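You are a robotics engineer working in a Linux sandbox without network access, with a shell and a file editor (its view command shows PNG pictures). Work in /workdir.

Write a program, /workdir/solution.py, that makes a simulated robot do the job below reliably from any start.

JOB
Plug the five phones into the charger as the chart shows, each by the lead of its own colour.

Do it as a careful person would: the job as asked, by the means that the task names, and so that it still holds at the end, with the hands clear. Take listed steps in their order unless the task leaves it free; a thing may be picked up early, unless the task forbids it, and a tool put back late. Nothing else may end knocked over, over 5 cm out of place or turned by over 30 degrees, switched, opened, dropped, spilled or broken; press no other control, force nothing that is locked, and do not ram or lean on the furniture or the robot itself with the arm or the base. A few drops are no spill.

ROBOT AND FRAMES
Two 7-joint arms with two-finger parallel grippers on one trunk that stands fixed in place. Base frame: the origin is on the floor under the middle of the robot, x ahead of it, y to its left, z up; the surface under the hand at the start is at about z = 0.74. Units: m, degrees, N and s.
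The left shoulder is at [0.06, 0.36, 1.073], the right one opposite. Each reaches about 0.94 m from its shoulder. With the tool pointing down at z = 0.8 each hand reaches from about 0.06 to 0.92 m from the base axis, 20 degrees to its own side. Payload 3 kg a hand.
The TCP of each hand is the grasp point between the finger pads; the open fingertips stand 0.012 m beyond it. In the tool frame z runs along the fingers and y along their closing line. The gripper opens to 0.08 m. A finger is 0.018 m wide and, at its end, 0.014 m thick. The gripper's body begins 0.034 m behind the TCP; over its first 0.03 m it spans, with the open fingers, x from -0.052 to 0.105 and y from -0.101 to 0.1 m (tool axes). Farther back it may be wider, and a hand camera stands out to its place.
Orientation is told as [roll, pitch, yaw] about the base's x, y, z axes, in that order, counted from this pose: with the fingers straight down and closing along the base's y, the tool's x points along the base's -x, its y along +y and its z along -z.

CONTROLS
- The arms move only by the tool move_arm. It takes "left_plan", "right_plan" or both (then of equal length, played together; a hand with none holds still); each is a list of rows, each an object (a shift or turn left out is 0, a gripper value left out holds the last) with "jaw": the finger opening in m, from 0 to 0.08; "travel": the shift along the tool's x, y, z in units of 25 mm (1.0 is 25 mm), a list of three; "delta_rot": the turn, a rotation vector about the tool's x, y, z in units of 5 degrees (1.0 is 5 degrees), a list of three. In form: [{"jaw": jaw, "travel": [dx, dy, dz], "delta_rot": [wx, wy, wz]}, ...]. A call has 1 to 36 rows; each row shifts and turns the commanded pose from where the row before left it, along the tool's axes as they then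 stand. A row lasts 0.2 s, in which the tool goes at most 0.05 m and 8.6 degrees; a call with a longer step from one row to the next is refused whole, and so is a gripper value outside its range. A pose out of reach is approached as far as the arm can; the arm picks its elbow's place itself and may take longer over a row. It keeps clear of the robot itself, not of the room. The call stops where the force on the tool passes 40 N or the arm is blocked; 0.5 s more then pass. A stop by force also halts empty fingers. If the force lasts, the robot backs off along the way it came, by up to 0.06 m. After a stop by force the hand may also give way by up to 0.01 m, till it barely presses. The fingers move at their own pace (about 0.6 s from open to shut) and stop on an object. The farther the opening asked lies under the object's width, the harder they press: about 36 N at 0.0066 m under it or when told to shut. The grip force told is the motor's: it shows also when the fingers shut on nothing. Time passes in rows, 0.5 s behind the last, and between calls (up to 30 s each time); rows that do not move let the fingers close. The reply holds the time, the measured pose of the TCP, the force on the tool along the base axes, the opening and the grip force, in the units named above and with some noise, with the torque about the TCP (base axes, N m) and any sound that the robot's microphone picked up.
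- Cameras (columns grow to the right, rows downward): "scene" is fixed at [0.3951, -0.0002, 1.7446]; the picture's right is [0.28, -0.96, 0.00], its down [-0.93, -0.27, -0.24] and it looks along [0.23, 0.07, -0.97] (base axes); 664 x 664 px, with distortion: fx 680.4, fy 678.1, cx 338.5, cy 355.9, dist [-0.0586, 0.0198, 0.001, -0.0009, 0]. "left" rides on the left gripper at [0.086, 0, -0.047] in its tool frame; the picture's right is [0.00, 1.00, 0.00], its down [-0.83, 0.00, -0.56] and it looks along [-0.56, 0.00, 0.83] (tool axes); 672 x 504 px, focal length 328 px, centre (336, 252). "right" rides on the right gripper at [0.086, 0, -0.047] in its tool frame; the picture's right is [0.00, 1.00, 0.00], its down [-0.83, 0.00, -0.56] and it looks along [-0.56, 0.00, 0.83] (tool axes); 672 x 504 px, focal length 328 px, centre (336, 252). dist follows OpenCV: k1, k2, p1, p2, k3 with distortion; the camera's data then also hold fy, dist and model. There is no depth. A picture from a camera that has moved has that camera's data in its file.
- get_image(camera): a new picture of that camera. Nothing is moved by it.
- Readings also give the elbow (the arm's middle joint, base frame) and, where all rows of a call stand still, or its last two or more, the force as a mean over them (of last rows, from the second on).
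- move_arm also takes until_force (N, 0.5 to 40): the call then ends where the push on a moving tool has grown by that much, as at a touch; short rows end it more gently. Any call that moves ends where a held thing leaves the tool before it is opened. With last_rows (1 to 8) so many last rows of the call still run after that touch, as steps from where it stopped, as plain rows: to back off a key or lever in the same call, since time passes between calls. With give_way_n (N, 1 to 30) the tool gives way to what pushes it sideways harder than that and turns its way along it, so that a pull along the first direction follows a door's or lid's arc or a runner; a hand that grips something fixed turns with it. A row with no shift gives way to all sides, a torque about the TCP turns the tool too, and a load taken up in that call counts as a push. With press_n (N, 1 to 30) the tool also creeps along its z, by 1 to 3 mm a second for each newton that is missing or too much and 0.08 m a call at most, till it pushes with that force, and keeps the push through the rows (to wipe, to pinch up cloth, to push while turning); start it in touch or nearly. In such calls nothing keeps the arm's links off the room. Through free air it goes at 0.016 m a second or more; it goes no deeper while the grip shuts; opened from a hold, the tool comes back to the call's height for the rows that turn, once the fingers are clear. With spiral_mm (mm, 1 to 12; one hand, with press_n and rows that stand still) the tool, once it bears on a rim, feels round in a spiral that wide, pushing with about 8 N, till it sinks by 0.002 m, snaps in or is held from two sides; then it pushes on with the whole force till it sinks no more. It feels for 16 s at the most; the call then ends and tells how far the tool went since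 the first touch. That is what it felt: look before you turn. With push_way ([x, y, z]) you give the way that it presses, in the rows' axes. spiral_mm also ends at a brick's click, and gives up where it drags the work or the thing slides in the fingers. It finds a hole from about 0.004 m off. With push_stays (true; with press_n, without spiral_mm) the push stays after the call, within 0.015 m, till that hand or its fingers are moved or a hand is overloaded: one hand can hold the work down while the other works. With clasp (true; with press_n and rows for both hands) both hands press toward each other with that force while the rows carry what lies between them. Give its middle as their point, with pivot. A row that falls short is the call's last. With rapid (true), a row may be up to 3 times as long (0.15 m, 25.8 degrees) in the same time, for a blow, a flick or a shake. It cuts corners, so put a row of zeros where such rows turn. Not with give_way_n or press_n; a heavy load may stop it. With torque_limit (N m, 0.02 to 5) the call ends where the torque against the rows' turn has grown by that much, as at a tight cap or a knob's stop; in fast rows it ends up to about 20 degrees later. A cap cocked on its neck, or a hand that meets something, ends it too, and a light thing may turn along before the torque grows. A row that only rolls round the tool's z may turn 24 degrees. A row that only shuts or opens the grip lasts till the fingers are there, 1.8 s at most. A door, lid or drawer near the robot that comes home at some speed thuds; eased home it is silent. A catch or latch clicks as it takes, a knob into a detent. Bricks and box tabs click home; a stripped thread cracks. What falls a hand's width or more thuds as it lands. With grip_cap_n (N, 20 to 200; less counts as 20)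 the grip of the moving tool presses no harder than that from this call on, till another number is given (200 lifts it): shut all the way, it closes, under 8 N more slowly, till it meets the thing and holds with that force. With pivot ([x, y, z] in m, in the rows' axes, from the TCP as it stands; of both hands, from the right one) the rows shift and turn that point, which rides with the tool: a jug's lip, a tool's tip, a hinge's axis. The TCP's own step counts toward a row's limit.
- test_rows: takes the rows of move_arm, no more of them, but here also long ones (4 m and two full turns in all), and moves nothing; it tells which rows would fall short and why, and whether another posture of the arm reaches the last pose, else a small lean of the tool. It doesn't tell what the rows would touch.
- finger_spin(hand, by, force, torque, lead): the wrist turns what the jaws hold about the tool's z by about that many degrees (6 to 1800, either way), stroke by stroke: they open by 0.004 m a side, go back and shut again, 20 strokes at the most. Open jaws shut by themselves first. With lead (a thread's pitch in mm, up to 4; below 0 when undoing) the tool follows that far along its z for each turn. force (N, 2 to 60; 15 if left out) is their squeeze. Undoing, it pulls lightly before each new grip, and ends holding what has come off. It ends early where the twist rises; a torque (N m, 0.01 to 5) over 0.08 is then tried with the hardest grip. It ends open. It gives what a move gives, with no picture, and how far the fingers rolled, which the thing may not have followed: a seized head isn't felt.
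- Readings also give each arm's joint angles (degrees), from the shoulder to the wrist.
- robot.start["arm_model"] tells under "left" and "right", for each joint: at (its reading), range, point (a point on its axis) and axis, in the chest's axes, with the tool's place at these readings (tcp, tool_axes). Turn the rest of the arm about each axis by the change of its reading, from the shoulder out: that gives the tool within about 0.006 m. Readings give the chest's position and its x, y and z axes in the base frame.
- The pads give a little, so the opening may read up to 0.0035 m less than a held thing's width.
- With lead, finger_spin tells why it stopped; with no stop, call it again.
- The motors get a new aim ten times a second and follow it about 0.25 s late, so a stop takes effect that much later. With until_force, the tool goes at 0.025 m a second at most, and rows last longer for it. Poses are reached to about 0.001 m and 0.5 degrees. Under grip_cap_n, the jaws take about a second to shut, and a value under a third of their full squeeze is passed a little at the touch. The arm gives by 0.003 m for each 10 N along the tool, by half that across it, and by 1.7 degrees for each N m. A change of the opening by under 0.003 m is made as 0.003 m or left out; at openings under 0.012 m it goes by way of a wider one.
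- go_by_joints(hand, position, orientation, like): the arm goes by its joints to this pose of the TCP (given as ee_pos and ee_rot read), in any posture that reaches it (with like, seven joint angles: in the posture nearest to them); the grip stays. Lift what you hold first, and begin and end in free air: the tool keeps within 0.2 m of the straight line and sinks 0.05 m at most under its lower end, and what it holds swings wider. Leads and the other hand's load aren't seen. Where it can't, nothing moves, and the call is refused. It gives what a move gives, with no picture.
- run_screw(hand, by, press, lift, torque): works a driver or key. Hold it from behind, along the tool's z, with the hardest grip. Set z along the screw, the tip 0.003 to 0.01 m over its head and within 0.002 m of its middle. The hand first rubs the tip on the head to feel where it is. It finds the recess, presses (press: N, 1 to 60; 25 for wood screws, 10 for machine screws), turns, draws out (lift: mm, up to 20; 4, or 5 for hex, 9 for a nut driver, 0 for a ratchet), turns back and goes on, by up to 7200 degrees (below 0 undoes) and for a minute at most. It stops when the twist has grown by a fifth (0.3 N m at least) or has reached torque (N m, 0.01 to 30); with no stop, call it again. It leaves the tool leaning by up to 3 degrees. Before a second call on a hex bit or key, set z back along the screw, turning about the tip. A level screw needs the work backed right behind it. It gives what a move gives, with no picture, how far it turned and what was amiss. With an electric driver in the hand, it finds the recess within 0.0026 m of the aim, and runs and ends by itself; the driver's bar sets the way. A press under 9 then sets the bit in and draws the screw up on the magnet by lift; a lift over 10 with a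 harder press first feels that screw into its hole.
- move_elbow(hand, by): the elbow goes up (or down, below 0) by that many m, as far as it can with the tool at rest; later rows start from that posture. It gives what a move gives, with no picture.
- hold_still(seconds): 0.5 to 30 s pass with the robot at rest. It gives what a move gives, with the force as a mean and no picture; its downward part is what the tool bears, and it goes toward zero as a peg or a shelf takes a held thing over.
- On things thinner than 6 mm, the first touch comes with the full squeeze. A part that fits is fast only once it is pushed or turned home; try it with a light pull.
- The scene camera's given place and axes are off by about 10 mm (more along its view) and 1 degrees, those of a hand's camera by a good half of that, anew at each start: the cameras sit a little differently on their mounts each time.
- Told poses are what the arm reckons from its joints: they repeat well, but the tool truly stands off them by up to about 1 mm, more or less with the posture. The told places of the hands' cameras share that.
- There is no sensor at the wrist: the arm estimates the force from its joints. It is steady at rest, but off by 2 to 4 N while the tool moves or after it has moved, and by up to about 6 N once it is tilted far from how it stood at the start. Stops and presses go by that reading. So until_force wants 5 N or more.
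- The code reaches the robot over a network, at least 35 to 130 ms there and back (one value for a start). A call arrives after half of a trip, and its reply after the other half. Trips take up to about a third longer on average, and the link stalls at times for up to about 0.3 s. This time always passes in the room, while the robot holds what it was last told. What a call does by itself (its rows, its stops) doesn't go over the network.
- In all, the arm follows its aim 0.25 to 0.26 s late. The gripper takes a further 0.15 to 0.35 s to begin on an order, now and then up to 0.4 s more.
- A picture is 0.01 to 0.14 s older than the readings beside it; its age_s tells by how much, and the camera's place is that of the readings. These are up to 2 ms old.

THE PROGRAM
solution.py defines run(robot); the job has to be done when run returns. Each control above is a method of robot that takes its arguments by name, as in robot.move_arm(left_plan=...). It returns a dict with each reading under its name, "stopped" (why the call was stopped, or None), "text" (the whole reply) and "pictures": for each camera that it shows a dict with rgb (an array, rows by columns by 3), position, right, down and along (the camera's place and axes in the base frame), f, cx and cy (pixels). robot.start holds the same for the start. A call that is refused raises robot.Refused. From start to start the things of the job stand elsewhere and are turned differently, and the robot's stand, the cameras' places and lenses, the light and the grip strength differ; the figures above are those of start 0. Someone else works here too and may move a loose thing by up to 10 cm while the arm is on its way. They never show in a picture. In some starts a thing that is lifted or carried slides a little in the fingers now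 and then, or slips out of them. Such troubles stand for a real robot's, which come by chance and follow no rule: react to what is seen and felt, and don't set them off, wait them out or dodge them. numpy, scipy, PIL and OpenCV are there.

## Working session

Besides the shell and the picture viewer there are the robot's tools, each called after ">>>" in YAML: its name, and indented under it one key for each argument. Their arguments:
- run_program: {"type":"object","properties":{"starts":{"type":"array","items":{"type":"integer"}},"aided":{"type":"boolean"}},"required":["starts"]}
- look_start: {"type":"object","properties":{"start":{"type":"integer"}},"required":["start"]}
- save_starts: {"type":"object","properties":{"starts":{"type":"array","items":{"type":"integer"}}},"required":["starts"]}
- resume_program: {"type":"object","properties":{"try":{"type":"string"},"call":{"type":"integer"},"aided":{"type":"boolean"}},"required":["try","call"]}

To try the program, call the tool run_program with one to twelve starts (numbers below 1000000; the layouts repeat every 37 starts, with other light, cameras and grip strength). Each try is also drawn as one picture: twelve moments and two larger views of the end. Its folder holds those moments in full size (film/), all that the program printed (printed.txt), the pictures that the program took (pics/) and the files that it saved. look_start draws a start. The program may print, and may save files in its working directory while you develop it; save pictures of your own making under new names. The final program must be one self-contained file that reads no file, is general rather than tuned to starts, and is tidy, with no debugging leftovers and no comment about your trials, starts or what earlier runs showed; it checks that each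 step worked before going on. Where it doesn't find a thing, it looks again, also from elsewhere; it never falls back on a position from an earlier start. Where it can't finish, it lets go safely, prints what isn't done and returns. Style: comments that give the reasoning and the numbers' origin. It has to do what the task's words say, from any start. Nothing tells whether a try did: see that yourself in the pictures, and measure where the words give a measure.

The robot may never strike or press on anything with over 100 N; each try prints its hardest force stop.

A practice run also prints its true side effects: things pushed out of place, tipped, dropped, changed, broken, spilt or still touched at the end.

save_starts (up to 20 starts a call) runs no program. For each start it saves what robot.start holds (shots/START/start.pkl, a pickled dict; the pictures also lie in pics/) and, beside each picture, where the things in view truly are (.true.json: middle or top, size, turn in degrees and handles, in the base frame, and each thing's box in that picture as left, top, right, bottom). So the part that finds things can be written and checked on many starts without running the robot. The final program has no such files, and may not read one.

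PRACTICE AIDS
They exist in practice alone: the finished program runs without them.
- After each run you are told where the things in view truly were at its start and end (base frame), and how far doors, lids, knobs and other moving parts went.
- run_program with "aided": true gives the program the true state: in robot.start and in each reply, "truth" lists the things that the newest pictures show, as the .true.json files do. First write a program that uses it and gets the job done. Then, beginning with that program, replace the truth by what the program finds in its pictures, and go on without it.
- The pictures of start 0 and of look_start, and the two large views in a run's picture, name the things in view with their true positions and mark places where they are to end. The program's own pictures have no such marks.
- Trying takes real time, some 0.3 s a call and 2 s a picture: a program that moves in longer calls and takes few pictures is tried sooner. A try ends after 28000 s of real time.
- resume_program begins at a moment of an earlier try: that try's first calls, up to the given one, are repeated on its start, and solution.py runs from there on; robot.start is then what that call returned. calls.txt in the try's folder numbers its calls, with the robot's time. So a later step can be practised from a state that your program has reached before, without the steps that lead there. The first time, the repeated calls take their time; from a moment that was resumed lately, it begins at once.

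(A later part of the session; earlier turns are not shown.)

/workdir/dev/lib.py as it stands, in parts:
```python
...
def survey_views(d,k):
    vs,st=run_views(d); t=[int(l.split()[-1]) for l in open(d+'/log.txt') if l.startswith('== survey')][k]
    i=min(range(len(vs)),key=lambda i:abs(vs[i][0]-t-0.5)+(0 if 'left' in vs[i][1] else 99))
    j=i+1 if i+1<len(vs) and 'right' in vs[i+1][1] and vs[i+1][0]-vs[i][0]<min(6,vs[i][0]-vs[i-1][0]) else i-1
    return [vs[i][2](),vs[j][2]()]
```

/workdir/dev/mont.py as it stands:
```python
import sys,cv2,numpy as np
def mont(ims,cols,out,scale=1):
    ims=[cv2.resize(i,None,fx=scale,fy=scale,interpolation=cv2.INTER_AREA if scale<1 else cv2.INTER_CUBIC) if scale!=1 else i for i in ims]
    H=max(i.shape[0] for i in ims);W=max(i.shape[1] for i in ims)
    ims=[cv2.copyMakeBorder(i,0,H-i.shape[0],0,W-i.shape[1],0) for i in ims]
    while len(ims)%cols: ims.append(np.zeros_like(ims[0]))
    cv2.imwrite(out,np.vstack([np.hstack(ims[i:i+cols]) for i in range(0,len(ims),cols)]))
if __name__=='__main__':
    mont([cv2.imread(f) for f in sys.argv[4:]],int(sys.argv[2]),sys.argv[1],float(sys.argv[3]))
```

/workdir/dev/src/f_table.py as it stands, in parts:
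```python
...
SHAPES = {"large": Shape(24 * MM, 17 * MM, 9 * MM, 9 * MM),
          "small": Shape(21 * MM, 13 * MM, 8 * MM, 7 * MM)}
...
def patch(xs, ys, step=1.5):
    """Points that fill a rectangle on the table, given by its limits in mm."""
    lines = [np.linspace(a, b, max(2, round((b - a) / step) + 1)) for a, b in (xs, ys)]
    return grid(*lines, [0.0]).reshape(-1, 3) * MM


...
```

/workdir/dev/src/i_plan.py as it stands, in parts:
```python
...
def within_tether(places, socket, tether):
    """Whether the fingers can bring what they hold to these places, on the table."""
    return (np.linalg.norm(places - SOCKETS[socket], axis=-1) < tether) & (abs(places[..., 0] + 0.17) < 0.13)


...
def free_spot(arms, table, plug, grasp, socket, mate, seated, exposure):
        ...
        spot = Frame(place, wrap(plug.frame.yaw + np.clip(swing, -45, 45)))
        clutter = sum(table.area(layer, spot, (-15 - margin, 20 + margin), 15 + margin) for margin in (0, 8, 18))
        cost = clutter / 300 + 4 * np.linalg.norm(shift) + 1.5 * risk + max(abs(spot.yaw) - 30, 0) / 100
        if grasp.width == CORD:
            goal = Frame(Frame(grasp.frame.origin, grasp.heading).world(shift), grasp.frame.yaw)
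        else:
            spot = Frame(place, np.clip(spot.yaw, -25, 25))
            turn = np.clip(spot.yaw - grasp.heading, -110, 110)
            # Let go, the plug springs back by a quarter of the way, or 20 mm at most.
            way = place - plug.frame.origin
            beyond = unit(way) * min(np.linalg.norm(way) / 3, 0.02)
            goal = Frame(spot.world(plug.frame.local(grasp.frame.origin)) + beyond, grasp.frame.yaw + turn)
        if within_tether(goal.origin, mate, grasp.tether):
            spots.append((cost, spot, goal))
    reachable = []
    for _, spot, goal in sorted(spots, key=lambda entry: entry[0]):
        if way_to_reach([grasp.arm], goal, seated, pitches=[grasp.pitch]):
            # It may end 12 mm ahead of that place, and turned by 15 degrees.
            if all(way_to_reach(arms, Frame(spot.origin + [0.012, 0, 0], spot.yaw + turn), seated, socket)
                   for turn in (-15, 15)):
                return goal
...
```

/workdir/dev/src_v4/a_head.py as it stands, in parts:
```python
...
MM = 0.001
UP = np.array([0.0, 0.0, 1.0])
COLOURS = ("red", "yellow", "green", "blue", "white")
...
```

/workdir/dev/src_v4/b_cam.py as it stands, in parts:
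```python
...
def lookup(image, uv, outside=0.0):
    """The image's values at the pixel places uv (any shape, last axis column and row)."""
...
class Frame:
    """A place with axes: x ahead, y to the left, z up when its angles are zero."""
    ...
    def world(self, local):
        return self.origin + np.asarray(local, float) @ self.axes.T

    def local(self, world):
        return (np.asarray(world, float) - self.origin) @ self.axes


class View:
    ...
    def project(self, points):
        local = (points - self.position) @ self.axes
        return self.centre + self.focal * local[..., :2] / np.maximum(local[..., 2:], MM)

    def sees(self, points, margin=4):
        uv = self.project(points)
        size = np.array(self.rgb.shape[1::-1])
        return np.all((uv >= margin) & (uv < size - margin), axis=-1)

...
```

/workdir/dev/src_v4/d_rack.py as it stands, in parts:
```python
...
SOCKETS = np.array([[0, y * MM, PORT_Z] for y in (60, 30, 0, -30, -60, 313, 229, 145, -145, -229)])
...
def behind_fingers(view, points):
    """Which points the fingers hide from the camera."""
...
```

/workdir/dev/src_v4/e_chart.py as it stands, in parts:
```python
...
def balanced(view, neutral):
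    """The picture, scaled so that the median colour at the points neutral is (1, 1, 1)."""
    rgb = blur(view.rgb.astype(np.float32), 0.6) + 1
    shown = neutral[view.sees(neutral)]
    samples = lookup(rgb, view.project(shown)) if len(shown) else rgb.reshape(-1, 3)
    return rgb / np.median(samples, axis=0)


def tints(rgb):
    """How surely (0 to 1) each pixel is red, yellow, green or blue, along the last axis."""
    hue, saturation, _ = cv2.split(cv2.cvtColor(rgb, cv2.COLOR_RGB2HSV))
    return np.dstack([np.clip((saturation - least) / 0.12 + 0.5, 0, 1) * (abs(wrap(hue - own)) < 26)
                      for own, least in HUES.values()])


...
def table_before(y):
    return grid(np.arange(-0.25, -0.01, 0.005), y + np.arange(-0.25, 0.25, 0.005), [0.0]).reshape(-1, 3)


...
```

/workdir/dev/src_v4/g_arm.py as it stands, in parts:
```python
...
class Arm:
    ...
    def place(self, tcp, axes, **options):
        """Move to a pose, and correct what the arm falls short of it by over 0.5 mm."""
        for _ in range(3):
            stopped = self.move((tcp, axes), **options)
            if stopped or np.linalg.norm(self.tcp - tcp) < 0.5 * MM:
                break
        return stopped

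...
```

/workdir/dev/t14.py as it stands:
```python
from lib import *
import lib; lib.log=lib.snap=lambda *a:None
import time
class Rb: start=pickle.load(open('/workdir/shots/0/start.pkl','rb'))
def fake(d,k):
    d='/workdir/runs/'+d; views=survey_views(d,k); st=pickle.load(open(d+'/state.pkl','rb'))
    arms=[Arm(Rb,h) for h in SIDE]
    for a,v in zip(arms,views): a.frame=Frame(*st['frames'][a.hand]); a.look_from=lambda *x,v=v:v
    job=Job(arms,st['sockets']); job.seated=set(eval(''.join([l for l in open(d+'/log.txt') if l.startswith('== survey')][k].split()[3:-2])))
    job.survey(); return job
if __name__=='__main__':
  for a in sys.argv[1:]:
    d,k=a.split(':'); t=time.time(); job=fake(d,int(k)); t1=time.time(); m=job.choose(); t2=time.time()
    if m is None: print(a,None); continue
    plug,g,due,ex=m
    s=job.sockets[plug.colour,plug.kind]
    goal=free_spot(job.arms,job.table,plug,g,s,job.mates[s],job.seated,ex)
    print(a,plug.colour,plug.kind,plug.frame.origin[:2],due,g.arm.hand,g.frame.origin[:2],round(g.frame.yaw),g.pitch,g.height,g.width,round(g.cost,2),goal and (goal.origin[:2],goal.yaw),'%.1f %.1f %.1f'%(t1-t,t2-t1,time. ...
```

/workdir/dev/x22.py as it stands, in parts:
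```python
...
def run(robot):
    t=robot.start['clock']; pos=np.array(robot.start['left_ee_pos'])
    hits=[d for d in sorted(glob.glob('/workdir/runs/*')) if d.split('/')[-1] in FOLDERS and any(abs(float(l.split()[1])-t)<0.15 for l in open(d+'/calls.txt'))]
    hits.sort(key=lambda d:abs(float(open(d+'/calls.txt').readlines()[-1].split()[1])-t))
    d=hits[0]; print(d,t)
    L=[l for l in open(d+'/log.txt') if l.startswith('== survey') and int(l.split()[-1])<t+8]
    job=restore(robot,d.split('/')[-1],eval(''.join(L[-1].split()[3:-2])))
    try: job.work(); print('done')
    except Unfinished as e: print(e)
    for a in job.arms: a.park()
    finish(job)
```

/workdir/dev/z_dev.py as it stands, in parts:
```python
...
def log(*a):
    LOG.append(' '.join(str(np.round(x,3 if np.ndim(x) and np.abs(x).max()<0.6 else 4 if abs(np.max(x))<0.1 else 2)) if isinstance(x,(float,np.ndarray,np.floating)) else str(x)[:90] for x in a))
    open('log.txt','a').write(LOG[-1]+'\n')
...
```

```bash
cd /workdir; python3 - <<'E'
p='dev/src/i_plan.py'; s=open(p).read()
a=s.index("            # Let go, the plug springs back"); b=s.index("        if within_tether(goal.origin, mate, grasp.tether):")
s=s[:a]+'''            # From a bend narrower than 70 mm the plug springs ahead and outward when it is let go.
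            aside = place[1] - SOCKETS[mate, 1]
            spring = (mate in seated and abs(aside) < 0.07) * np.array([15, 9 * np.sign(aside), 0]) * MM
            goal = Frame(spot.world(plug.frame.local(grasp.frame.origin)) - spring, grasp.frame.yaw + turn)
'''+s[b:]
open(p,'w').write(s)
E
dev/mk.sh dev/z_dev.py; cd dev; python3 t14.py 031_start55:3 031_start57:4 031_start58:3; rm -rf ../runs/0[01]*/pics ../runs/0[01]*/film
```

```text
1488 solution.py
031_start55:3 red large [-0.048  0.241] False left [-0.0509  0.2402] 16 -10 0.0012 0.017 0.0 (array([-0.1177,  0.2677]), np.float64(25.0)) 1.2 0.9 0.2
031_start57:4 white large [-0.0181 -0.1565] False right [-0.0211 -0.1561] -7 -25 0.0012 0.017 0.0 (array([-0.1627, -0.0413]), np.float64(25.0)) 1.2 0.9 0.2
031_start58:3 yellow large [-0.0463  0.158 ] False left [-0.0493  0.1581] -2 -10 0.0012 0.017 0.0 (array([-0.118 ,  0.1886]), np.float64(7.448102445077552)) 1.1 1.0 0.2
```

>>> run_program:
  starts: [34,35,54,59,60,64,65,66,67,69]
  aided: true

```text
start 34: the program ran to its end; ended at 696 s after 392 calls; force stops 0; side effects: none; picture: runs/032_start34/film.png
truly, at the start (base frame, m): red charging lead middle [0.597, 0.233, 0.742]; red small plug middle [0.702, 0.319, 0.744], turned -65.0 degrees; red large plug middle [0.73, 0.261, 0.744], turned -65.0 degrees; yellow charging lead middle [0.538, 0.089, 0.743]; yellow small plug middle [0.663, 0.047, 0.744], turned -121.0 degrees; yellow large plug middle [0.637, -0.007, 0.744], turned -120.0 degrees; green charging lead middle [0.636, 0.055, 0.742]; green small plug middle [0.771, 0.048, 0.744], turned -107.0 degrees; green large plug middle [0.753, -0.013, 0.744], turned -107.0 degrees; blue charging lead middle [0.535,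 -0.095, 0.743]; blue small plug middle [0.634, -0.201, 0.744], turned -129.0 degrees; blue large plug middle [0.67, -0.103, 0.744], turned -110.0 degrees; white charging lead middle [0.637, -0.183, 0.742]; white small plug middle [0.77, -0.206, 0.744], turned -87.0 degrees; white large plug middle [0.767, -0.142, 0.744], turned -88.0 degrees
truly, at the end (base frame, m): red charging lead middle [0.66, 0.13, 0.758]; red small plug middle [0.776, 0.257, 0.774], turned -90.0 degrees; red large plug middle [0.777, 0.004, 0.774], turned -90.0 degrees; yellow charging lead middle [0.657, 0.062, 0.755]; yellow small plug middle [0.776, 0.173, 0.774], turned -90.0 degrees; yellow large plug middle [0.776, -0.056, 0.774], turned -90.0 degrees; green charging lead middle [0.647, 0.03, 0.756]; green small plug middle [0.776, 0.089, 0.774], turned -90.0 degrees; green large plug middle [0.776, -0.025, 0.774], turned -90.0 degrees; blue charging lead middle [0.647, -0.165, 0.757]; blue small plug middle [0.776, -0.201, 0.774], turned -90.0 degrees; blue large plug middle [0.777, -0.115, 0.774], turned -90.0 degrees; white charging lead middle [0.653, -0.186, 0.755]; white small plug middle [0.776, -0.285, 0.774], turned -90.0 degrees; white large plug middle [0.776, -0.086, 0.774], turned -90.0 degrees; phone body middle [0.577, -0.568, 0.748], turned -90.0 degrees
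truly, parts that move: brown box right front ear turns from 90 (shut) to 0 (open) degrees: -0 at the start, -0 to -0 on the way, -0 at the end; brown box inner wall turns from 90 (shut) to 0 (open) degrees: -0 at the start, -0 to -0 on the way, -0 at the end
All five phones are plugged in as the chart shows.
MB 312 moves 13 {0: 2, 2: 2, 4: 2}

start 35: the program ran to its end; ended at 815 s after 445 calls; force stops 0; side effects: none; picture: runs/032_start35/film.png
truly, at the start (base frame, m): red charging lead middle [0.54, 0.214, 0.742]; red small plug middle [0.67, 0.176, 0.744], turned -120.0 degrees; red large plug middle [0.638, 0.12, 0.744], turned -120.0 degrees; yellow charging lead middle [0.597, 0.096, 0.744]; yellow small plug middle [0.728, 0.113, 0.744], turned -95.0 degrees; yellow large plug middle [0.722, 0.049, 0.744], turned -95.0 degrees; green charging lead middle [0.571, 0.058, 0.743]; green small plug middle [0.692, -0.001, 0.744], turned -126.0 degrees; green large plug middle [0.645, -0.059, 0.745], turned -136.0 degrees; blue charging lead middle [0.591, -0.045, 0.742]; blue small plug middle [0.694, -0.133, 0.744], turned -118.0 degrees; blue large plug middle [0.723, -0.076, 0.744], turned -120.0 degrees; white charging lead middle [0.6, -0.247, 0.742]; white small plug middle [0.705, -0.333, 0.744], turned -116.0 degrees; white large plug middle [0.733, -0.276, 0.744], turned -116.0 degrees; phone body middle [0.577, -0.568, 0.748], turned -90.0 degrees
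truly, at the end (base frame, m): red charging lead middle [0.661, 0.131, 0.758]; red small plug middle [0.776, 0.257, 0.774], turned -90.0 degrees; red large plug middle [0.776, 0.004, 0.774], turned -90.0 degrees; yellow charging lead middle [0.656, 0.061, 0.758]; yellow small plug middle [0.776, 0.173, 0.774], turned -90.0 degrees; yellow large plug middle [0.777, -0.056, 0.774], turned -90.0 degrees; green charging lead middle [0.648, 0.035, 0.756]; green small plug middle [0.776, 0.089, 0.774], turned -90.0 degrees; green large plug middle [0.776, -0.026, 0.775], turned -90.0 degrees; blue charging lead middle [0.647, -0.153, 0.755]; blue small plug middle [0.776, -0.201, 0.774], turned -90.0 degrees; blue large plug middle [0.777, -0.116, 0.774], turned -90.0 degrees; white charging lead middle [0.653, -0.187, 0.757]; white small plug middle [0.776, -0.285, 0.774], turned -90.0 degrees; white large plug middle [0.777, -0.086, 0.774], turned -90.0 degrees; phone body middle [0.577, -0.568, 0.748], turned -90.0 degrees
truly, parts that move: brown box right front ear turns from 90 (shut) to 0 (open) degrees: -0 at the start, -0 to -0 on the way, -0 at the end
All five phones are plugged in as the chart shows.
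MB 312 moves 16 {0: 3, 1: 2, 2: 2, 3: 3}

start 54: the program ran to its end; ended at 779 s after 421 calls; force stops 0; side effects: none; picture: runs/032_start54/film.png
truly, at the start (base frame, m): red charging lead middle [0.523, 0.229, 0.743]; red small plug middle [0.645, 0.175, 0.744], turned -126.0 degrees; red large plug middle [0.611, 0.123, 0.744], turned -128.0 degrees; yellow charging lead middle [0.631, 0.181, 0.742]; yellow small plug middle [0.763, 0.164, 0.744], turned -114.0 degrees; yellow large plug middle [0.746, 0.102, 0.744], turned -113.0 degrees; green charging lead middle [0.62, -0.013, 0.742]; green small plug middle [0.736, 0.058, 0.744], turned -72.0 degrees; green large plug middle [0.756, -0.003, 0.744], turned -72.0 degrees; blue charging lead middle [0.538, -0.192, 0.743]; blue small plug middle [0.662, -0.2, 0.744], turned -75.0 degrees; blue large plug middle [0.671, -0.134, 0.744], turned -78.0 degrees; white charging lead middle [0.523, -0.276, 0.743]; white small plug middle [0.661, -0.337, 0.744], turned -105.0 degrees; white large plug middle [0.64, -0.271, 0.744], turned -108.0 degrees; boxed battery middle [0.699, 0.41, 0.748], turned -90.0 degrees
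truly, at the end (base frame, m): red charging lead middle [0.66, 0.082, 0.756]; red small plug middle [0.776, 0.207, 0.773], turned -90.0 degrees; red large plug middle [0.776, -0.045, 0.774], turned -90.0 degrees; yellow charging lead middle [0.657, 0.008, 0.757]; yellow small plug middle [0.776, 0.123, 0.774], turned -90.0 degrees; yellow large plug middle [0.776, -0.106, 0.774], turned -90.0 degrees; green charging lead middle [0.648, -0.016, 0.754]; green small plug middle [0.776, 0.039, 0.774], turned -90.0 degrees; green large plug middle [0.776, -0.076, 0.774], turned -90.0 degrees; blue charging lead middle [0.648, -0.223, 0.755]; blue small plug middle [0.776, -0.251, 0.773], turned -90.0 degrees; blue large plug middle [0.777, -0.166, 0.774], turned -90.0 degrees; white charging lead middle [0.653, -0.233, 0.756]; white small plug middle [0.776, -0.335, 0.774], turned -90.0 degrees; white large plug middle [0.777, -0.136, 0.774], turned -90.0 degrees; brown box right front ear middle [0.563, 0.532, 0.741], turned to -0.0 degrees (shut 90.0, open 0.0)
truly, parts that move: brown box right front ear turns from 90 (shut) to 0 (open) degrees: -0 at the start, -0 to -0 on the way, -0 at the end; brown box right side turns from 90 (shut) to 0 (open) degrees: 0 at the start, 0 to 0 on the way, 0 at the end; brown box inner wall turns from 90 (shut) to 0 (open) degrees: -0 at the start, -0 to -0 on the way, -0 at the end
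All five phones are plugged in as the chart shows.
MB 312 moves 15 {0: 3, 2: 2, 4: 2, 6: 2}

start 59: the program ran to its end; ended at 801 s after 431 calls; force stops 0; side effects: none; picture: runs/032_start59/film.png
truly, at the start (base frame, m): red charging lead middle [0.638, 0.146, 0.742]; red small plug middle [0.772, 0.166, 0.744], turned -95.0 degrees; red large plug middle [0.766, 0.102, 0.744], turned -95.0 degrees; yellow charging lead middle [0.55, -0.019, 0.742]; yellow small plug middle [0.674, 0.036, 0.744], turned -80.0 degrees; yellow large plug middle [0.686, -0.027, 0.744], turned -80.0 degrees; green charging lead middle [0.624, -0.082, 0.745]; green small plug middle [0.755, -0.111, 0.744], turned -118.0 degrees; green large plug middle [0.725, -0.168, 0.744], turned -118.0 degrees; blue charging lead middle [0.53, -0.183, 0.742]; blue small plug middle [0.665, -0.173, 0.744], turned -72.0 degrees; blue large plug middle [0.645, -0.112, 0.744], turned -72.0 degrees; white charging lead middle [0.546, -0.329, 0.742]; white small plug middle [0.662, -0.399, 0.744], turned -107.0 degrees; white large plug middle [0.681, -0.337, 0.744], turned -107.0 degrees
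truly, at the end (base frame, m): red charging lead middle [0.661, 0.031, 0.758]; red small plug middle [0.776, 0.157, 0.774], turned -90.0 degrees; red large plug middle [0.777, -0.095, 0.774], turned -90.0 degrees; yellow charging lead middle [0.657, -0.04, 0.757]; yellow small plug middle [0.776, 0.073, 0.774], turned -90.0 degrees; yellow large plug middle [0.777, -0.155, 0.774], turned -90.0 degrees; green charging lead middle [0.648, -0.069, 0.754]; green small plug middle [0.776, -0.011, 0.774], turned -90.0 degrees; green large plug middle [0.776, -0.126, 0.773], turned -90.0 degrees; blue charging lead middle [0.647, -0.269, 0.756]; blue small plug middle [0.776, -0.301, 0.774], turned -90.0 degrees; blue large plug middle [0.777, -0.216, 0.774], turned -90.0 degrees; white charging lead middle [0.653, -0.286, 0.757]; white small plug middle [0.776, -0.385, 0.774], turned -90.0 degrees; white large plug middle [0.776, -0.186, 0.774], turned -90.0 degrees; boxed battery middle [0.699, 0.36, 0.748], turned -90.0 degrees
truly, parts that move: brown box right front ear turns from 90 (shut) to 0 (open) degrees: -0 at the start, -0 to -0 on the way, -0 at the end; brown box right side turns from 90 (shut) to 0 (open) degrees: 0 at the start, 0 to 0 on the way, 0 at the end
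All five phones are plugged in as the chart shows.
MB 312 moves 15 {0: 2, 2: 3, 4: 3}

start 60: the program ran to its end; ended at 725 s after 400 calls; force stops 0; side effects: none; picture: runs/032_start60/film.png
truly, at the start (base frame, m): red charging lead middle [0.44, 0.186, 0.742]; red small plug middle [0.573, 0.161, 0.744], turned -114.0 degrees; red large plug middle [0.547, 0.102, 0.744], turned -114.0 degrees; yellow charging lead middle [0.402, -0.032, 0.742]; yellow small plug middle [0.529, 0.017, 0.744], turned -83.0 degrees; yellow large plug middle [0.537, -0.047, 0.744], turned -83.0 degrees; green charging lead middle [0.53, -0.121, 0.743]; green small plug middle [0.619, -0.019, 0.744], turned -55.0 degrees; green large plug middle [0.657, -0.071, 0.744], turned -55.0 degrees; blue charging lead middle [0.5, -0.174, 0.743]; blue small plug middle [0.635, -0.181, 0.744], turned -79.0 degrees; blue large plug middle [0.623, -0.118, 0.745], turned -79.0 degrees; white charging lead middle [0.491, -0.422, 0.742]; white small plug middle [0.625, -0.403, 0.744], turned -68.0 degrees; white large plug middle [0.602, -0.344, 0.744], turned -68.0 degrees
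truly, at the end (base frame, m): red charging lead middle [0.561, 0.031, 0.757]; red small plug middle [0.676, 0.157, 0.774], turned -90.0 degrees; red large plug middle [0.677, -0.095, 0.774], turned -90.0 degrees; yellow charging lead middle [0.557, -0.041, 0.756]; yellow small plug middle [0.676, 0.073, 0.774], turned -90.0 degrees; yellow large plug middle [0.677, -0.156, 0.774], turned -90.0 degrees; green charging lead middle [0.566, -0.116, 0.756]; green small plug middle [0.676, -0.011, 0.774], turned -90.0 degrees; green large plug middle [0.677, -0.126, 0.774], turned -90.0 degrees; blue charging lead middle [0.554, -0.243, 0.755]; blue small plug middle [0.676, -0.301, 0.774], turned -90.0 degrees; blue large plug middle [0.677, -0.216, 0.774], turned -90.0 degrees; white charging lead middle [0.553, -0.285, 0.755]; white small plug middle [0.676, -0.385, 0.774], turned -90.0 degrees; white large plug middle [0.677, -0.186, 0.774], turned -90.0 degrees; boxed battery middle [0.599, 0.36, 0.748], turned -90.0 degrees
truly, parts that move: brown box right front ear turns from 90 (shut) to 0 (open) degrees: -0 at the start, -0 to -0 on the way, -0 at the end
All five phones are plugged in as the chart shows.
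MB 312 moves 13 {2: 3, 4: 2}

start 64: the program ran to its end; ended at 792 s after 427 calls; force stops 0; side effects: none; picture: runs/032_start64/film.png
truly, at the start (base frame, m): red charging lead middle [0.6, 0.31, 0.742]; red small plug middle [0.724, 0.257, 0.744], turned -127.0 degrees; red large plug middle [0.688, 0.205, 0.744], turned -126.0 degrees; yellow charging lead middle [0.54, 0.201, 0.742]; yellow small plug middle [0.667, 0.154, 0.744], turned -124.0 degrees; yellow large plug middle [0.632, 0.101, 0.744], turned -124.0 degrees; green charging lead middle [0.542, 0.041, 0.742]; green small plug middle [0.676, 0.029, 0.744], turned -109.0 degrees; green large plug middle [0.656, -0.032, 0.744], turned -109.0 degrees; blue charging lead middle [0.541, -0.075, 0.742]; blue small plug middle [0.648, -0.158, 0.744], turned -114.0 degrees; blue large plug middle [0.675, -0.1, 0.744], turned -114.0 degrees; white charging lead middle [0.577, -0.201, 0.742]; white small plug middle [0.705, -0.236, 0.744], turned -96.0 degrees; white large plug middle [0.712, -0.173, 0.744], turned -96.0 degrees; boxed battery middle [0.649, 0.46, 0.748], turned -90.0 degrees
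truly, at the end (base frame, m): red charging lead middle [0.61, 0.131, 0.759]; red small plug middle [0.726, 0.257, 0.774], turned -90.0 degrees; red large plug middle [0.726, 0.004, 0.775], turned -91.0 degrees; yellow charging lead middle [0.607, 0.061, 0.757]; yellow small plug middle [0.726, 0.173, 0.774], turned -90.0 degrees; yellow large plug middle [0.726, -0.056, 0.774], turned -91.0 degrees; green charging lead middle [0.598, 0.033, 0.754]; green small plug middle [0.726, 0.089, 0.774], turned -90.0 degrees; green large plug middle [0.726, -0.026, 0.774], turned -90.0 degrees; blue charging lead middle [0.597, -0.163, 0.754]; blue small plug middle [0.726, -0.201, 0.774], turned -90.0 degrees; blue large plug middle [0.726, -0.116, 0.773], turned -90.0 degrees; white charging lead middle [0.603, -0.192, 0.757]; white small plug middle [0.726, -0.285, 0.774], turned -90.0 degrees; white large plug middle [0.726, -0.086, 0.774], turned -90.0 degrees; phone body middle [0.527, -0.568, 0.748], turned -90.0 degrees
All five phones are plugged in as the chart shows.
MB 312 moves 15 {0: 2, 2: 2, 3: 3, 5: 2}

start 65: the program ran to its end; ended at 708 s after 378 calls; force stops 0; side effects: none; picture: runs/032_start65/film.png
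truly, at the start (base frame, m): red charging lead middle [0.503, 0.136, 0.742]; red small plug middle [0.616, 0.19, 0.744], turned -64.0 degrees; red large plug middle [0.644, 0.132, 0.744], turned -64.0 degrees; yellow charging lead middle [0.432, 0.069, 0.742]; yellow small plug middle [0.564, 0.1, 0.744], turned -91.0 degrees; yellow large plug middle [0.564, 0.036, 0.744], turned -91.0 degrees; green charging lead middle [0.473, -0.093, 0.742]; green small plug middle [0.577, -0.006, 0.744], turned -64.0 degrees; green large plug middle [0.606, -0.064, 0.744], turned -64.0 degrees; blue charging lead middle [0.482, -0.221, 0.742]; blue small plug middle [0.616, -0.238, 0.744], turned -84.0 degrees; blue large plug middle [0.609, -0.175, 0.744], turned -84.0 degrees; white charging lead middle [0.482, -0.358, 0.742]; white small plug middle [0.618, -0.354, 0.744], turned -75.0 degrees; white large plug middle [0.601, -0.292, 0.744], turned -75.0 degrees; boxed battery middle [0.599, 0.41, 0.748], turned -90.0 degrees
truly, at the end (base frame, m): red charging lead middle [0.562, 0.09, 0.757]; red small plug middle [0.676, 0.207, 0.774], turned -90.0 degrees; red large plug middle [0.677, -0.046, 0.774], turned -90.0 degrees; yellow charging lead middle [0.556, 0.01, 0.759]; yellow small plug middle [0.676, 0.123, 0.774], turned -90.0 degrees; yellow large plug middle [0.677, -0.106, 0.774], turned -90.0 degrees; green charging lead middle [0.548, -0.02, 0.754]; green small plug middle [0.676, 0.039, 0.774], turned -90.0 degrees; green large plug middle [0.676, -0.076, 0.773], turned -90.0 degrees; blue charging lead middle [0.547, -0.212, 0.755]; blue small plug middle [0.676, -0.251, 0.774], turned -90.0 degrees; blue large plug middle [0.677, -0.166, 0.774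], turned -90.0 degrees; white charging lead middle [0.553, -0.237, 0.758]; white small plug middle [0.676, -0.335, 0.774], turned -90.0 degrees; white large plug middle [0.677, -0.136, 0.774], turned -90.0 degrees; boxed battery middle [0.599, 0.41, 0.748], turned -90.0 degrees
truly, parts that move: brown box right lid wing turns from 90 (shut) to 0 (open) degrees: 0 at the start, 0 to 0 on the way, 0 at the end
All five phones are plugged in as the chart shows.
MB 312 moves 12 {2: 2, 6: 2}

start 66: the program ran to its end; ended at 651 s after 367 calls; force stops 0; side effects: none; picture: runs/032_start66/film.png
truly, at the start (base frame, m): red charging lead middle [0.621, 0.141, 0.742]; red small plug middle [0.75, 0.183, 0.744], turned -86.0 degrees; red large plug middle [0.755, 0.119, 0.744], turned -86.0 degrees; yellow charging lead middle [0.583, 0.02, 0.742]; yellow small plug middle [0.7, 0.087, 0.744], turned -74.0 degrees; yellow large plug middle [0.719, 0.026, 0.744], turned -74.0 degrees; green charging lead middle [0.584, -0.109, 0.742]; green small plug middle [0.708, -0.054, 0.744], turned -79.0 degrees; green large plug middle [0.72, -0.116, 0.744], turned -79.0 degrees; blue charging lead middle [0.603, -0.295, 0.742]; blue small plug middle [0.729, -0.26, 0.744], turned -63.0 degrees; blue large plug middle [0.705, -0.2, 0.744], turned -59.0 degrees; white charging lead middle [0.563, -0.385, 0.743]; white small plug middle [0.705, -0.398, 0.744], turned -88.0 degrees; white large plug middle [0.682, -0.346, 0.745], turned -90.0 degrees; boxed battery middle [0.699, 0.36, 0.748], turned -90.0 degrees
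truly, at the end (base frame, m): red charging lead middle [0.66, 0.031, 0.757]; red small plug middle [0.776, 0.157, 0.774], turned -90.0 degrees; red large plug middle [0.776, -0.095, 0.774], turned -90.0 degrees; yellow charging lead middle [0.657, -0.04, 0.757]; yellow small plug middle [0.776, 0.073, 0.774], turned -90.0 degrees; yellow large plug middle [0.776, -0.155, 0.774], turned -90.0 degrees; green charging lead middle [0.648, -0.069, 0.754]; green small plug middle [0.776, -0.011, 0.774], turned -90.0 degrees; green large plug middle [0.776, -0.126, 0.774], turned -90.0 degrees; blue charging lead middle [0.647, -0.262, 0.755]; blue small plug middle [0.776, -0.301, 0.774], turned -90.0 degrees; blue large plug middle [0.776, -0.215, 0.774], turned -90.0 degrees; white charging lead middle [0.653, -0.287, 0.758]; white small plug middle [0.776, -0.385, 0.774], turned -90.0 degrees; white large plug middle [0.776, -0.186, 0.774], turned -89.0 degrees; brown box right front ear middle [0.563, 0.482, 0.741], turned to -0.0 degrees (shut 90.0, open 0.0)
truly, parts that move: brown box right front ear turns from 90 (shut) to 0 (open) degrees: -0 at the start, -0 to -0 on the way, -0 at the end
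All five phones are plugged in as the chart shows.
MB 312 moves 11 {0: 2}

start 67: the program ran to its end; ended at 729 s after 398 calls; force stops 0; side effects: none; picture: runs/032_start67/film.png
truly, at the start (base frame, m): red charging lead middle [0.554, 0.336, 0.742]; red small plug middle [0.687, 0.311, 0.744], turned -114.0 degrees; red large plug middle [0.661, 0.252, 0.744], turned -114.0 degrees; yellow charging lead middle [0.425, 0.032, 0.741]; yellow small plug middle [0.559, 0.052, 0.744], turned -95.0 degrees; yellow large plug middle [0.554, -0.012, 0.745], turned -95.0 degrees; green charging lead middle [0.568, -0.02, 0.742]; green small plug middle [0.7, 0.01, 0.744], turned -91.0 degrees; green large plug middle [0.699, -0.054, 0.744], turned -91.0 degrees; blue charging lead middle [0.484, -0.16, 0.744]; blue small plug middle [0.617, -0.129, 0.744], turned -68.0 degrees; blue large plug middle [0.587, -0.073, 0.744], turned -63.0 degrees; white charging lead middle [0.511, -0.209, 0.742]; white small plug middle [0.632, -0.269, 0.744], turned -103.0 degrees; white large plug middle [0.647, -0.207, 0.744], turned -99.0 degrees; boxed battery middle [0.649, 0.46, 0.748], turned -90.0 degrees
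truly, at the end (base frame, m): red charging lead middle [0.611, 0.131, 0.757]; red small plug middle [0.726, 0.257, 0.774], turned -90.0 degrees; red large plug middle [0.726, 0.004, 0.774], turned -90.0 degrees; yellow charging lead middle [0.607, 0.059, 0.758]; yellow small plug middle [0.726, 0.173, 0.774], turned -90.0 degrees; yellow large plug middle [0.727, -0.056, 0.774], turned -90.0 degrees; green charging lead middle [0.598, 0.034, 0.756]; green small plug middle [0.726, 0.089, 0.774], turned -90.0 degrees; green large plug middle [0.726, -0.025, 0.775], turned -90.0 degrees; blue charging lead middle [0.598, -0.173, 0.755]; blue small plug middle [0.726, -0.201, 0.774], turned -90.0 degrees; blue large plug middle [0.727, -0.116, 0.774], turned -90.0 degrees; white charging lead middle [0.603, -0.184, 0.757]; white small plug middle [0.726, -0.285, 0.774], turned -90.0 degrees; white large plug middle [0.726, -0.086, 0.774], turned -90.0 degrees; phone body middle [0.527, -0.568, 0.748], turned -90.0 degrees
truly, parts that move: brown box right front ear turns from 90 (shut) to 0 (open) degrees: -0 at the start, -0 to -0 on the way, -0 at the end
All five phones are plugged in as the chart shows.
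MB 312 moves 13 {0: 2, 2: 2, 3: 2}

start 69: the program ran to its end; ended at 750 s after 408 calls; force stops 0; side effects: none; picture: runs/032_start69/film.png
truly, at the start (base frame, m): red charging lead middle [0.54, 0.367, 0.742]; red small plug middle [0.672, 0.34, 0.744], turned -115.0 degrees; red large plug middle [0.646, 0.282, 0.744], turned -115.0 degrees; yellow charging lead middle [0.605, 0.23, 0.742]; yellow small plug middle [0.74, 0.227, 0.744], turned -105.0 degrees; yellow large plug middle [0.724, 0.165, 0.744], turned -105.0 degrees; green charging lead middle [0.581, 0.02, 0.743]; green small plug middle [0.668, 0.128, 0.744], turned -53.0 degrees; green large plug middle [0.702, 0.073, 0.744], turned -56.0 degrees; blue charging lead middle [0.55, -0.071, 0.742]; blue small plug middle [0.681, -0.101, 0.744], turned -93.0 degrees; blue large plug middle [0.682, -0.037, 0.744], turned -88.0 degrees; white charging lead middle [0.521, -0.178, 0.742]; white small plug middle [0.654, -0.208, 0.744], turned -89.0 degrees; white large plug middle [0.653, -0.144, 0.744], turned -89.0 degrees; phone body middle [0.577, -0.468, 0.748], turned -90.0 degrees
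truly, at the end (base frame, m): red charging lead middle [0.661, 0.231, 0.756]; red small plug middle [0.776, 0.357, 0.774], turned -90.0 degrees; red large plug middle [0.776, 0.104, 0.774], turned -90.0 degrees; yellow charging lead middle [0.657, 0.159, 0.756]; yellow small plug middle [0.776, 0.273, 0.774], turned -90.0 degrees; yellow large plug middle [0.776, 0.044, 0.774], turned -91.0 degrees; green charging lead middle [0.648, 0.127, 0.756]; green small plug middle [0.776, 0.189, 0.774], turned -90.0 degrees; green large plug middle [0.776, 0.074, 0.774], turned -90.0 degrees; blue charging lead middle [0.648, -0.072, 0.755]; blue small plug middle [0.776, -0.101, 0.774], turned -90.0 degrees; blue large plug middle [0.776, -0.016, 0.774], turned -90.0 degrees; white charging lead middle [0.653, -0.084, 0.756]; white large plug middle [0.776, 0.014, 0.774], turned -90.0 degrees; phone body middle [0.577, -0.468, 0.748], turned -90.0 degrees; phone screen middle [0.669, -0.468, 0.751], turned -90.0 degrees
All five phones are plugged in as the chart shows.
MB 312 moves 14 {3: 2, 4: 2, 7: 3}
```

```bash
cd /workdir; python3 dev/lg.py -q runs/032_* | sed 's/ p-10//g; s/WAIT MOVE/W/g'
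```

```text
032_start34: wS | bS | yS | gS | #4 rL -58,315,25 L W ->-103,269,11 | rS | #6 yL -151,51,-27 L W high ->-173,-9,-25 | gL | rL | yL | #10 bL -107,-41,21 R W ->-123,-11,25 | wL | bL | #13 9:1 8:-0 4:6 3:6 2:6 1:6 0:6 7:-0 6:0 5:1 | #14
032_start35: rS | bS | #2 wL -55,-219,-25 R W ->-113,-179,-18 | wS | #4 rL -150,179,-29 L W high c0.4 ->-208,260,-12 | yS | #6 yL -86,120,-28 L W ->-168,180,-12 | gS | #8 wL -83,-168,-3 R W ->-128,-189,-7 | bL | #10 gL -127,-78,-63 R W high ->-143,-9,-25 | wL | gL | #13 yL -153,160,-38 R [spread 0.0202] D high OK9 | #14 rL -178,157,-63 L cord MOVEcord@-198,196 p0 c0.6 gap1.8 ->-217,269,-65 | rL | #16 9:1 8:-1 4:6 3:7 2:7 1:6 0:6 7:1 6:1 5:0 | #17
032_start54: wS | bS | gS | #3 yL -41,209,-23 L W ->-103,191,-25 | #4 yS -25,270,-18 L W ->-83,231,-25 | rS | gL | yL | #8 bL -116,-30,16 R W ->-153,-11,25 | #9 rL -170,176,-70 L WAIT cord MOVE high c0.2 ->-175,238,-25 | #10 rL -173,228,-51 L W ->-168,260,-25 | yS | wL | bL | rL | #15 9:1 8:2 4:6 3:5 2:5 1:5 0:5 7:1 6:1 5:0 | #16
032_start59: rS | wS | bS | #3 rL -20,258,-3 L W ->-158,268,15 | yS | #5 yL -102,127,12 R W ->-158,178,25 | #6 yL -121,143,-22 L W ->-188,180,-25 | gS | #8 bL -142,45,40 R W high ->-193,-21,25 | #9 bL -185,-5,63 R W c0.2 ->-135,12,25 | gL | wL | #12 bL -105,53,67 R D high c0.2 no1 (0,0,2)no5 (8,0,1.3)OK10 | #13 yL -180,164,-57 R [spread 0.0205] D high OK11 | rL | #15 9:0 8:0 4:5 3:5 2:5 1:5 0:5 7:-0 6:0 5:-0 | #16
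032_start60: rS | yS | wS | bS | #4 yL -144,107,-30 R W ->-123,71,-25 | gS | #6 bL -65,37,11 R W high c0.3 gap15.5 ->-203,-29,-25 | #7 yL -119,69,-64 R W ->-178,180,-25 | gL | yL | #10 wL -86,-187,15 R D high gap15.5 OK9 | #11 rL -140,258,-27 R D high gap15.5 OK9 | #12 bL -131,-15,-37 R D high no2 (0,0,2)no4 (8,0,1.3)no5 (16,0,2.3)OK10 | #13 9:0 8:0 4:5 3:5 2:5 1:6 0:5 7:0 6:0 5:-0 | #14
032_start64: wS | gS | #2 wL -26,-117,-5 R W ->-118,-188,-25 | bS | #4 rL -49,263,-36 L W ->-83,271,-25 | yS | #6 rS -12,314,-36 L cord MOVEcord@-31,330 c0.5 gap2.0 ->-48,371,-37 | rS | #8 wL -90,-172,-2 R W ->-128,-189,-1 | bL | #10 yL -105,159,-31 L W high c0.3 ->-118,200,-20 | gL | yL | rL | #14 wL -111,-172,14 R [spread 0.0197] D high c0.1 OK13 | #15 9:0 8:1 4:5 3:5 2:4 1:5 0:6 7:0 6:1 5:0 | #16
032_start65: rS | bS | wS | gL | #4 yL -125,142,0 L W ->-193,1,-25 | gS | #6 yS -123,205,6 L W high c0.1 ->-103,379,25 | rL | yS | bL | wL | #11 yL -181,39,-58 R [spread 0.0211] D high c0.2 no-1 (0,0,2)OK9 | #12 9:0 8:-1 4:6 3:6 2:6 1:6 0:6 7:0 6:1 5:-0 | #13
032_start66: wS | bS | yS | rS | gL | #5 gS -79,102,8 R D no2 (0,0,2)OK8 | bL | wL | #8 yL -69,180,16 R [spread 0.0195] D high OK12 | #9 rL -33,274,3 L cord MOVEcord@-59,272 p0 c0.5 gap2.2 ->-132,253,5 | rL | #11 9:0 8:0 4:5 3:5 2:5 1:6 0:5 7:0 6:0 5:-0 | #12
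032_start67: wS | yS | gS | #3 rL -77,310,-24 L W ->-203,379,19 | rS | #5 wL -89,-150,-18 R W ->-118,-188,-25 | bS | #7 yL -172,50,-89 L W ->-188,180,-25 | gL | #9 yL -178,159,-56 R D high no5 (0,0,2)OK10 | rL | wL | bL | #13 9:-0 8:-0 4:6 3:6 2:6 1:6 0:6 7:1 6:0 5:0 | #14
032_start69: rS | yS | bS | wS | gL | #5 gS -119,84,32 L W ->-218,-30,-13 | #6 gS -175,40,6 L W ->-218,-20,-25 | yL | #8 bL -103,-79,0 R W ->-193,-21,25 | rL | #10 wL -134,-187,-3 R nearl0.70 nearl0.79 MOVE high c0.5 ->-155,-138,19 | wL | bL | gS | #14 9:1 8:0 4:6 3:6 2:5 1:5 0:5 7:-0 6:-0 5:0 | #15
```

```bash
cd /workdir/dev; cat > t17.py <<'E'
from t14 import *
def frac(views, socket, colour, kind):
    shape = SHAPES[kind]
    back = patch((3 - shape.length / MM, 9 - shape.length / MM), (-3.5, 3.5))
    back += SOCKETS[socket] + shape.height / 2 * UP
    views = [view for view in views if view.sees(back).all() and not behind_fingers(view, back).any()]
    if not views: return np.nan
    view = min(views, key=lambda v: abs(v.position[1] - SOCKETS[socket, 1]))
    rgb = lookup(balanced(view, table_before(view.position[1])), view.project(back))
    if colour == "white":
        return np.mean(rgb.min(axis=1) > np.maximum(0.55, 0.8 * rgb.max(axis=1)))
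    return tints(rgb[None])[..., COLOURS.index(colour)].mean()
R={}
for d in sorted(glob.glob('/workdir/runs/03[12]_*')):
    if not os.path.exists(d+'/calls.txt'): continue
    st=pickle.load(open(d+'/state.pkl','rb')); L=[l for l in open(d+'/log.txt') if l.startswith('== survey')]
    for k in range(0,len(L)):
        if k%2 and k<len(L)-2: continue
        views=survey_views(d,k); seated=eval(''.join(L[k].split()[3:-2]))
        for (c,kind),s in st['sockets'].items():
            R.setdefault((c,kind,s in seated),[]).append(frac(views,s,c,kind))
for (c,k,s),v in sorted(R.items()):
    v=np.array(v); print(c,k,s,len(v),'nan',np.isnan(v).sum(),np.sort(v[~np.isnan(v)])[:3] if s else np.sort(v[~np.isnan(v)])[-3:])
E
python3 t17.py; grep -l "not plugged" ../runs/0[23]*/log.txt; cd ..; python3 dev/mont.py v/a.png 2 1.0 $(ls runs/032_start69/pics/*right.png | tail -1) $(ls runs/032_start69/pics/*left.png | tail -1)
```

```text
blue large False 96 nan 0 [0. 0. 0.]
blue large True 46 nan 0 [1. 1. 1.]
blue small False 31 nan 0 [0. 0. 0.]
blue small True 111 nan 1 [1. 1. 1.]
green large False 71 nan 14 [0. 0. 0.]
green large True 71 nan 7 [1. 1. 1.]
green small False 52 nan 0 [0. 0. 0.]
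green small True 90 nan 0 [1. 1. 1.]
red large False 99 nan 2 [0. 0. 0.]
red large True 43 nan 2 [1. 1. 1.]
red small False 25 nan 0 [0. 0. 0.]
red small True 117 nan 1 [1. 1. 1.]
white large False 94 nan 0 [0. 0. 0.]
white large True 48 nan 0 [1. 1. 1.]
white small False 21 nan 0 [0. 0. 0.]
white small True 121 nan 1 [1. 1. 1.]
yellow large False 86 nan 2 [0. 0. 0.]
yellow large True 56 nan 0 [1. 1. 1.]
yellow small False 37 nan 0 [0.3707 0.3835 0.8022]
yellow small True 105 nan 0 [1. 1. 1.]
../runs/020_start17/log.txt
../runs/020_start20/log.txt
../runs/020_start22/log.txt
../runs/022_start17/log.txt
../runs/028_start20/log.txt
```

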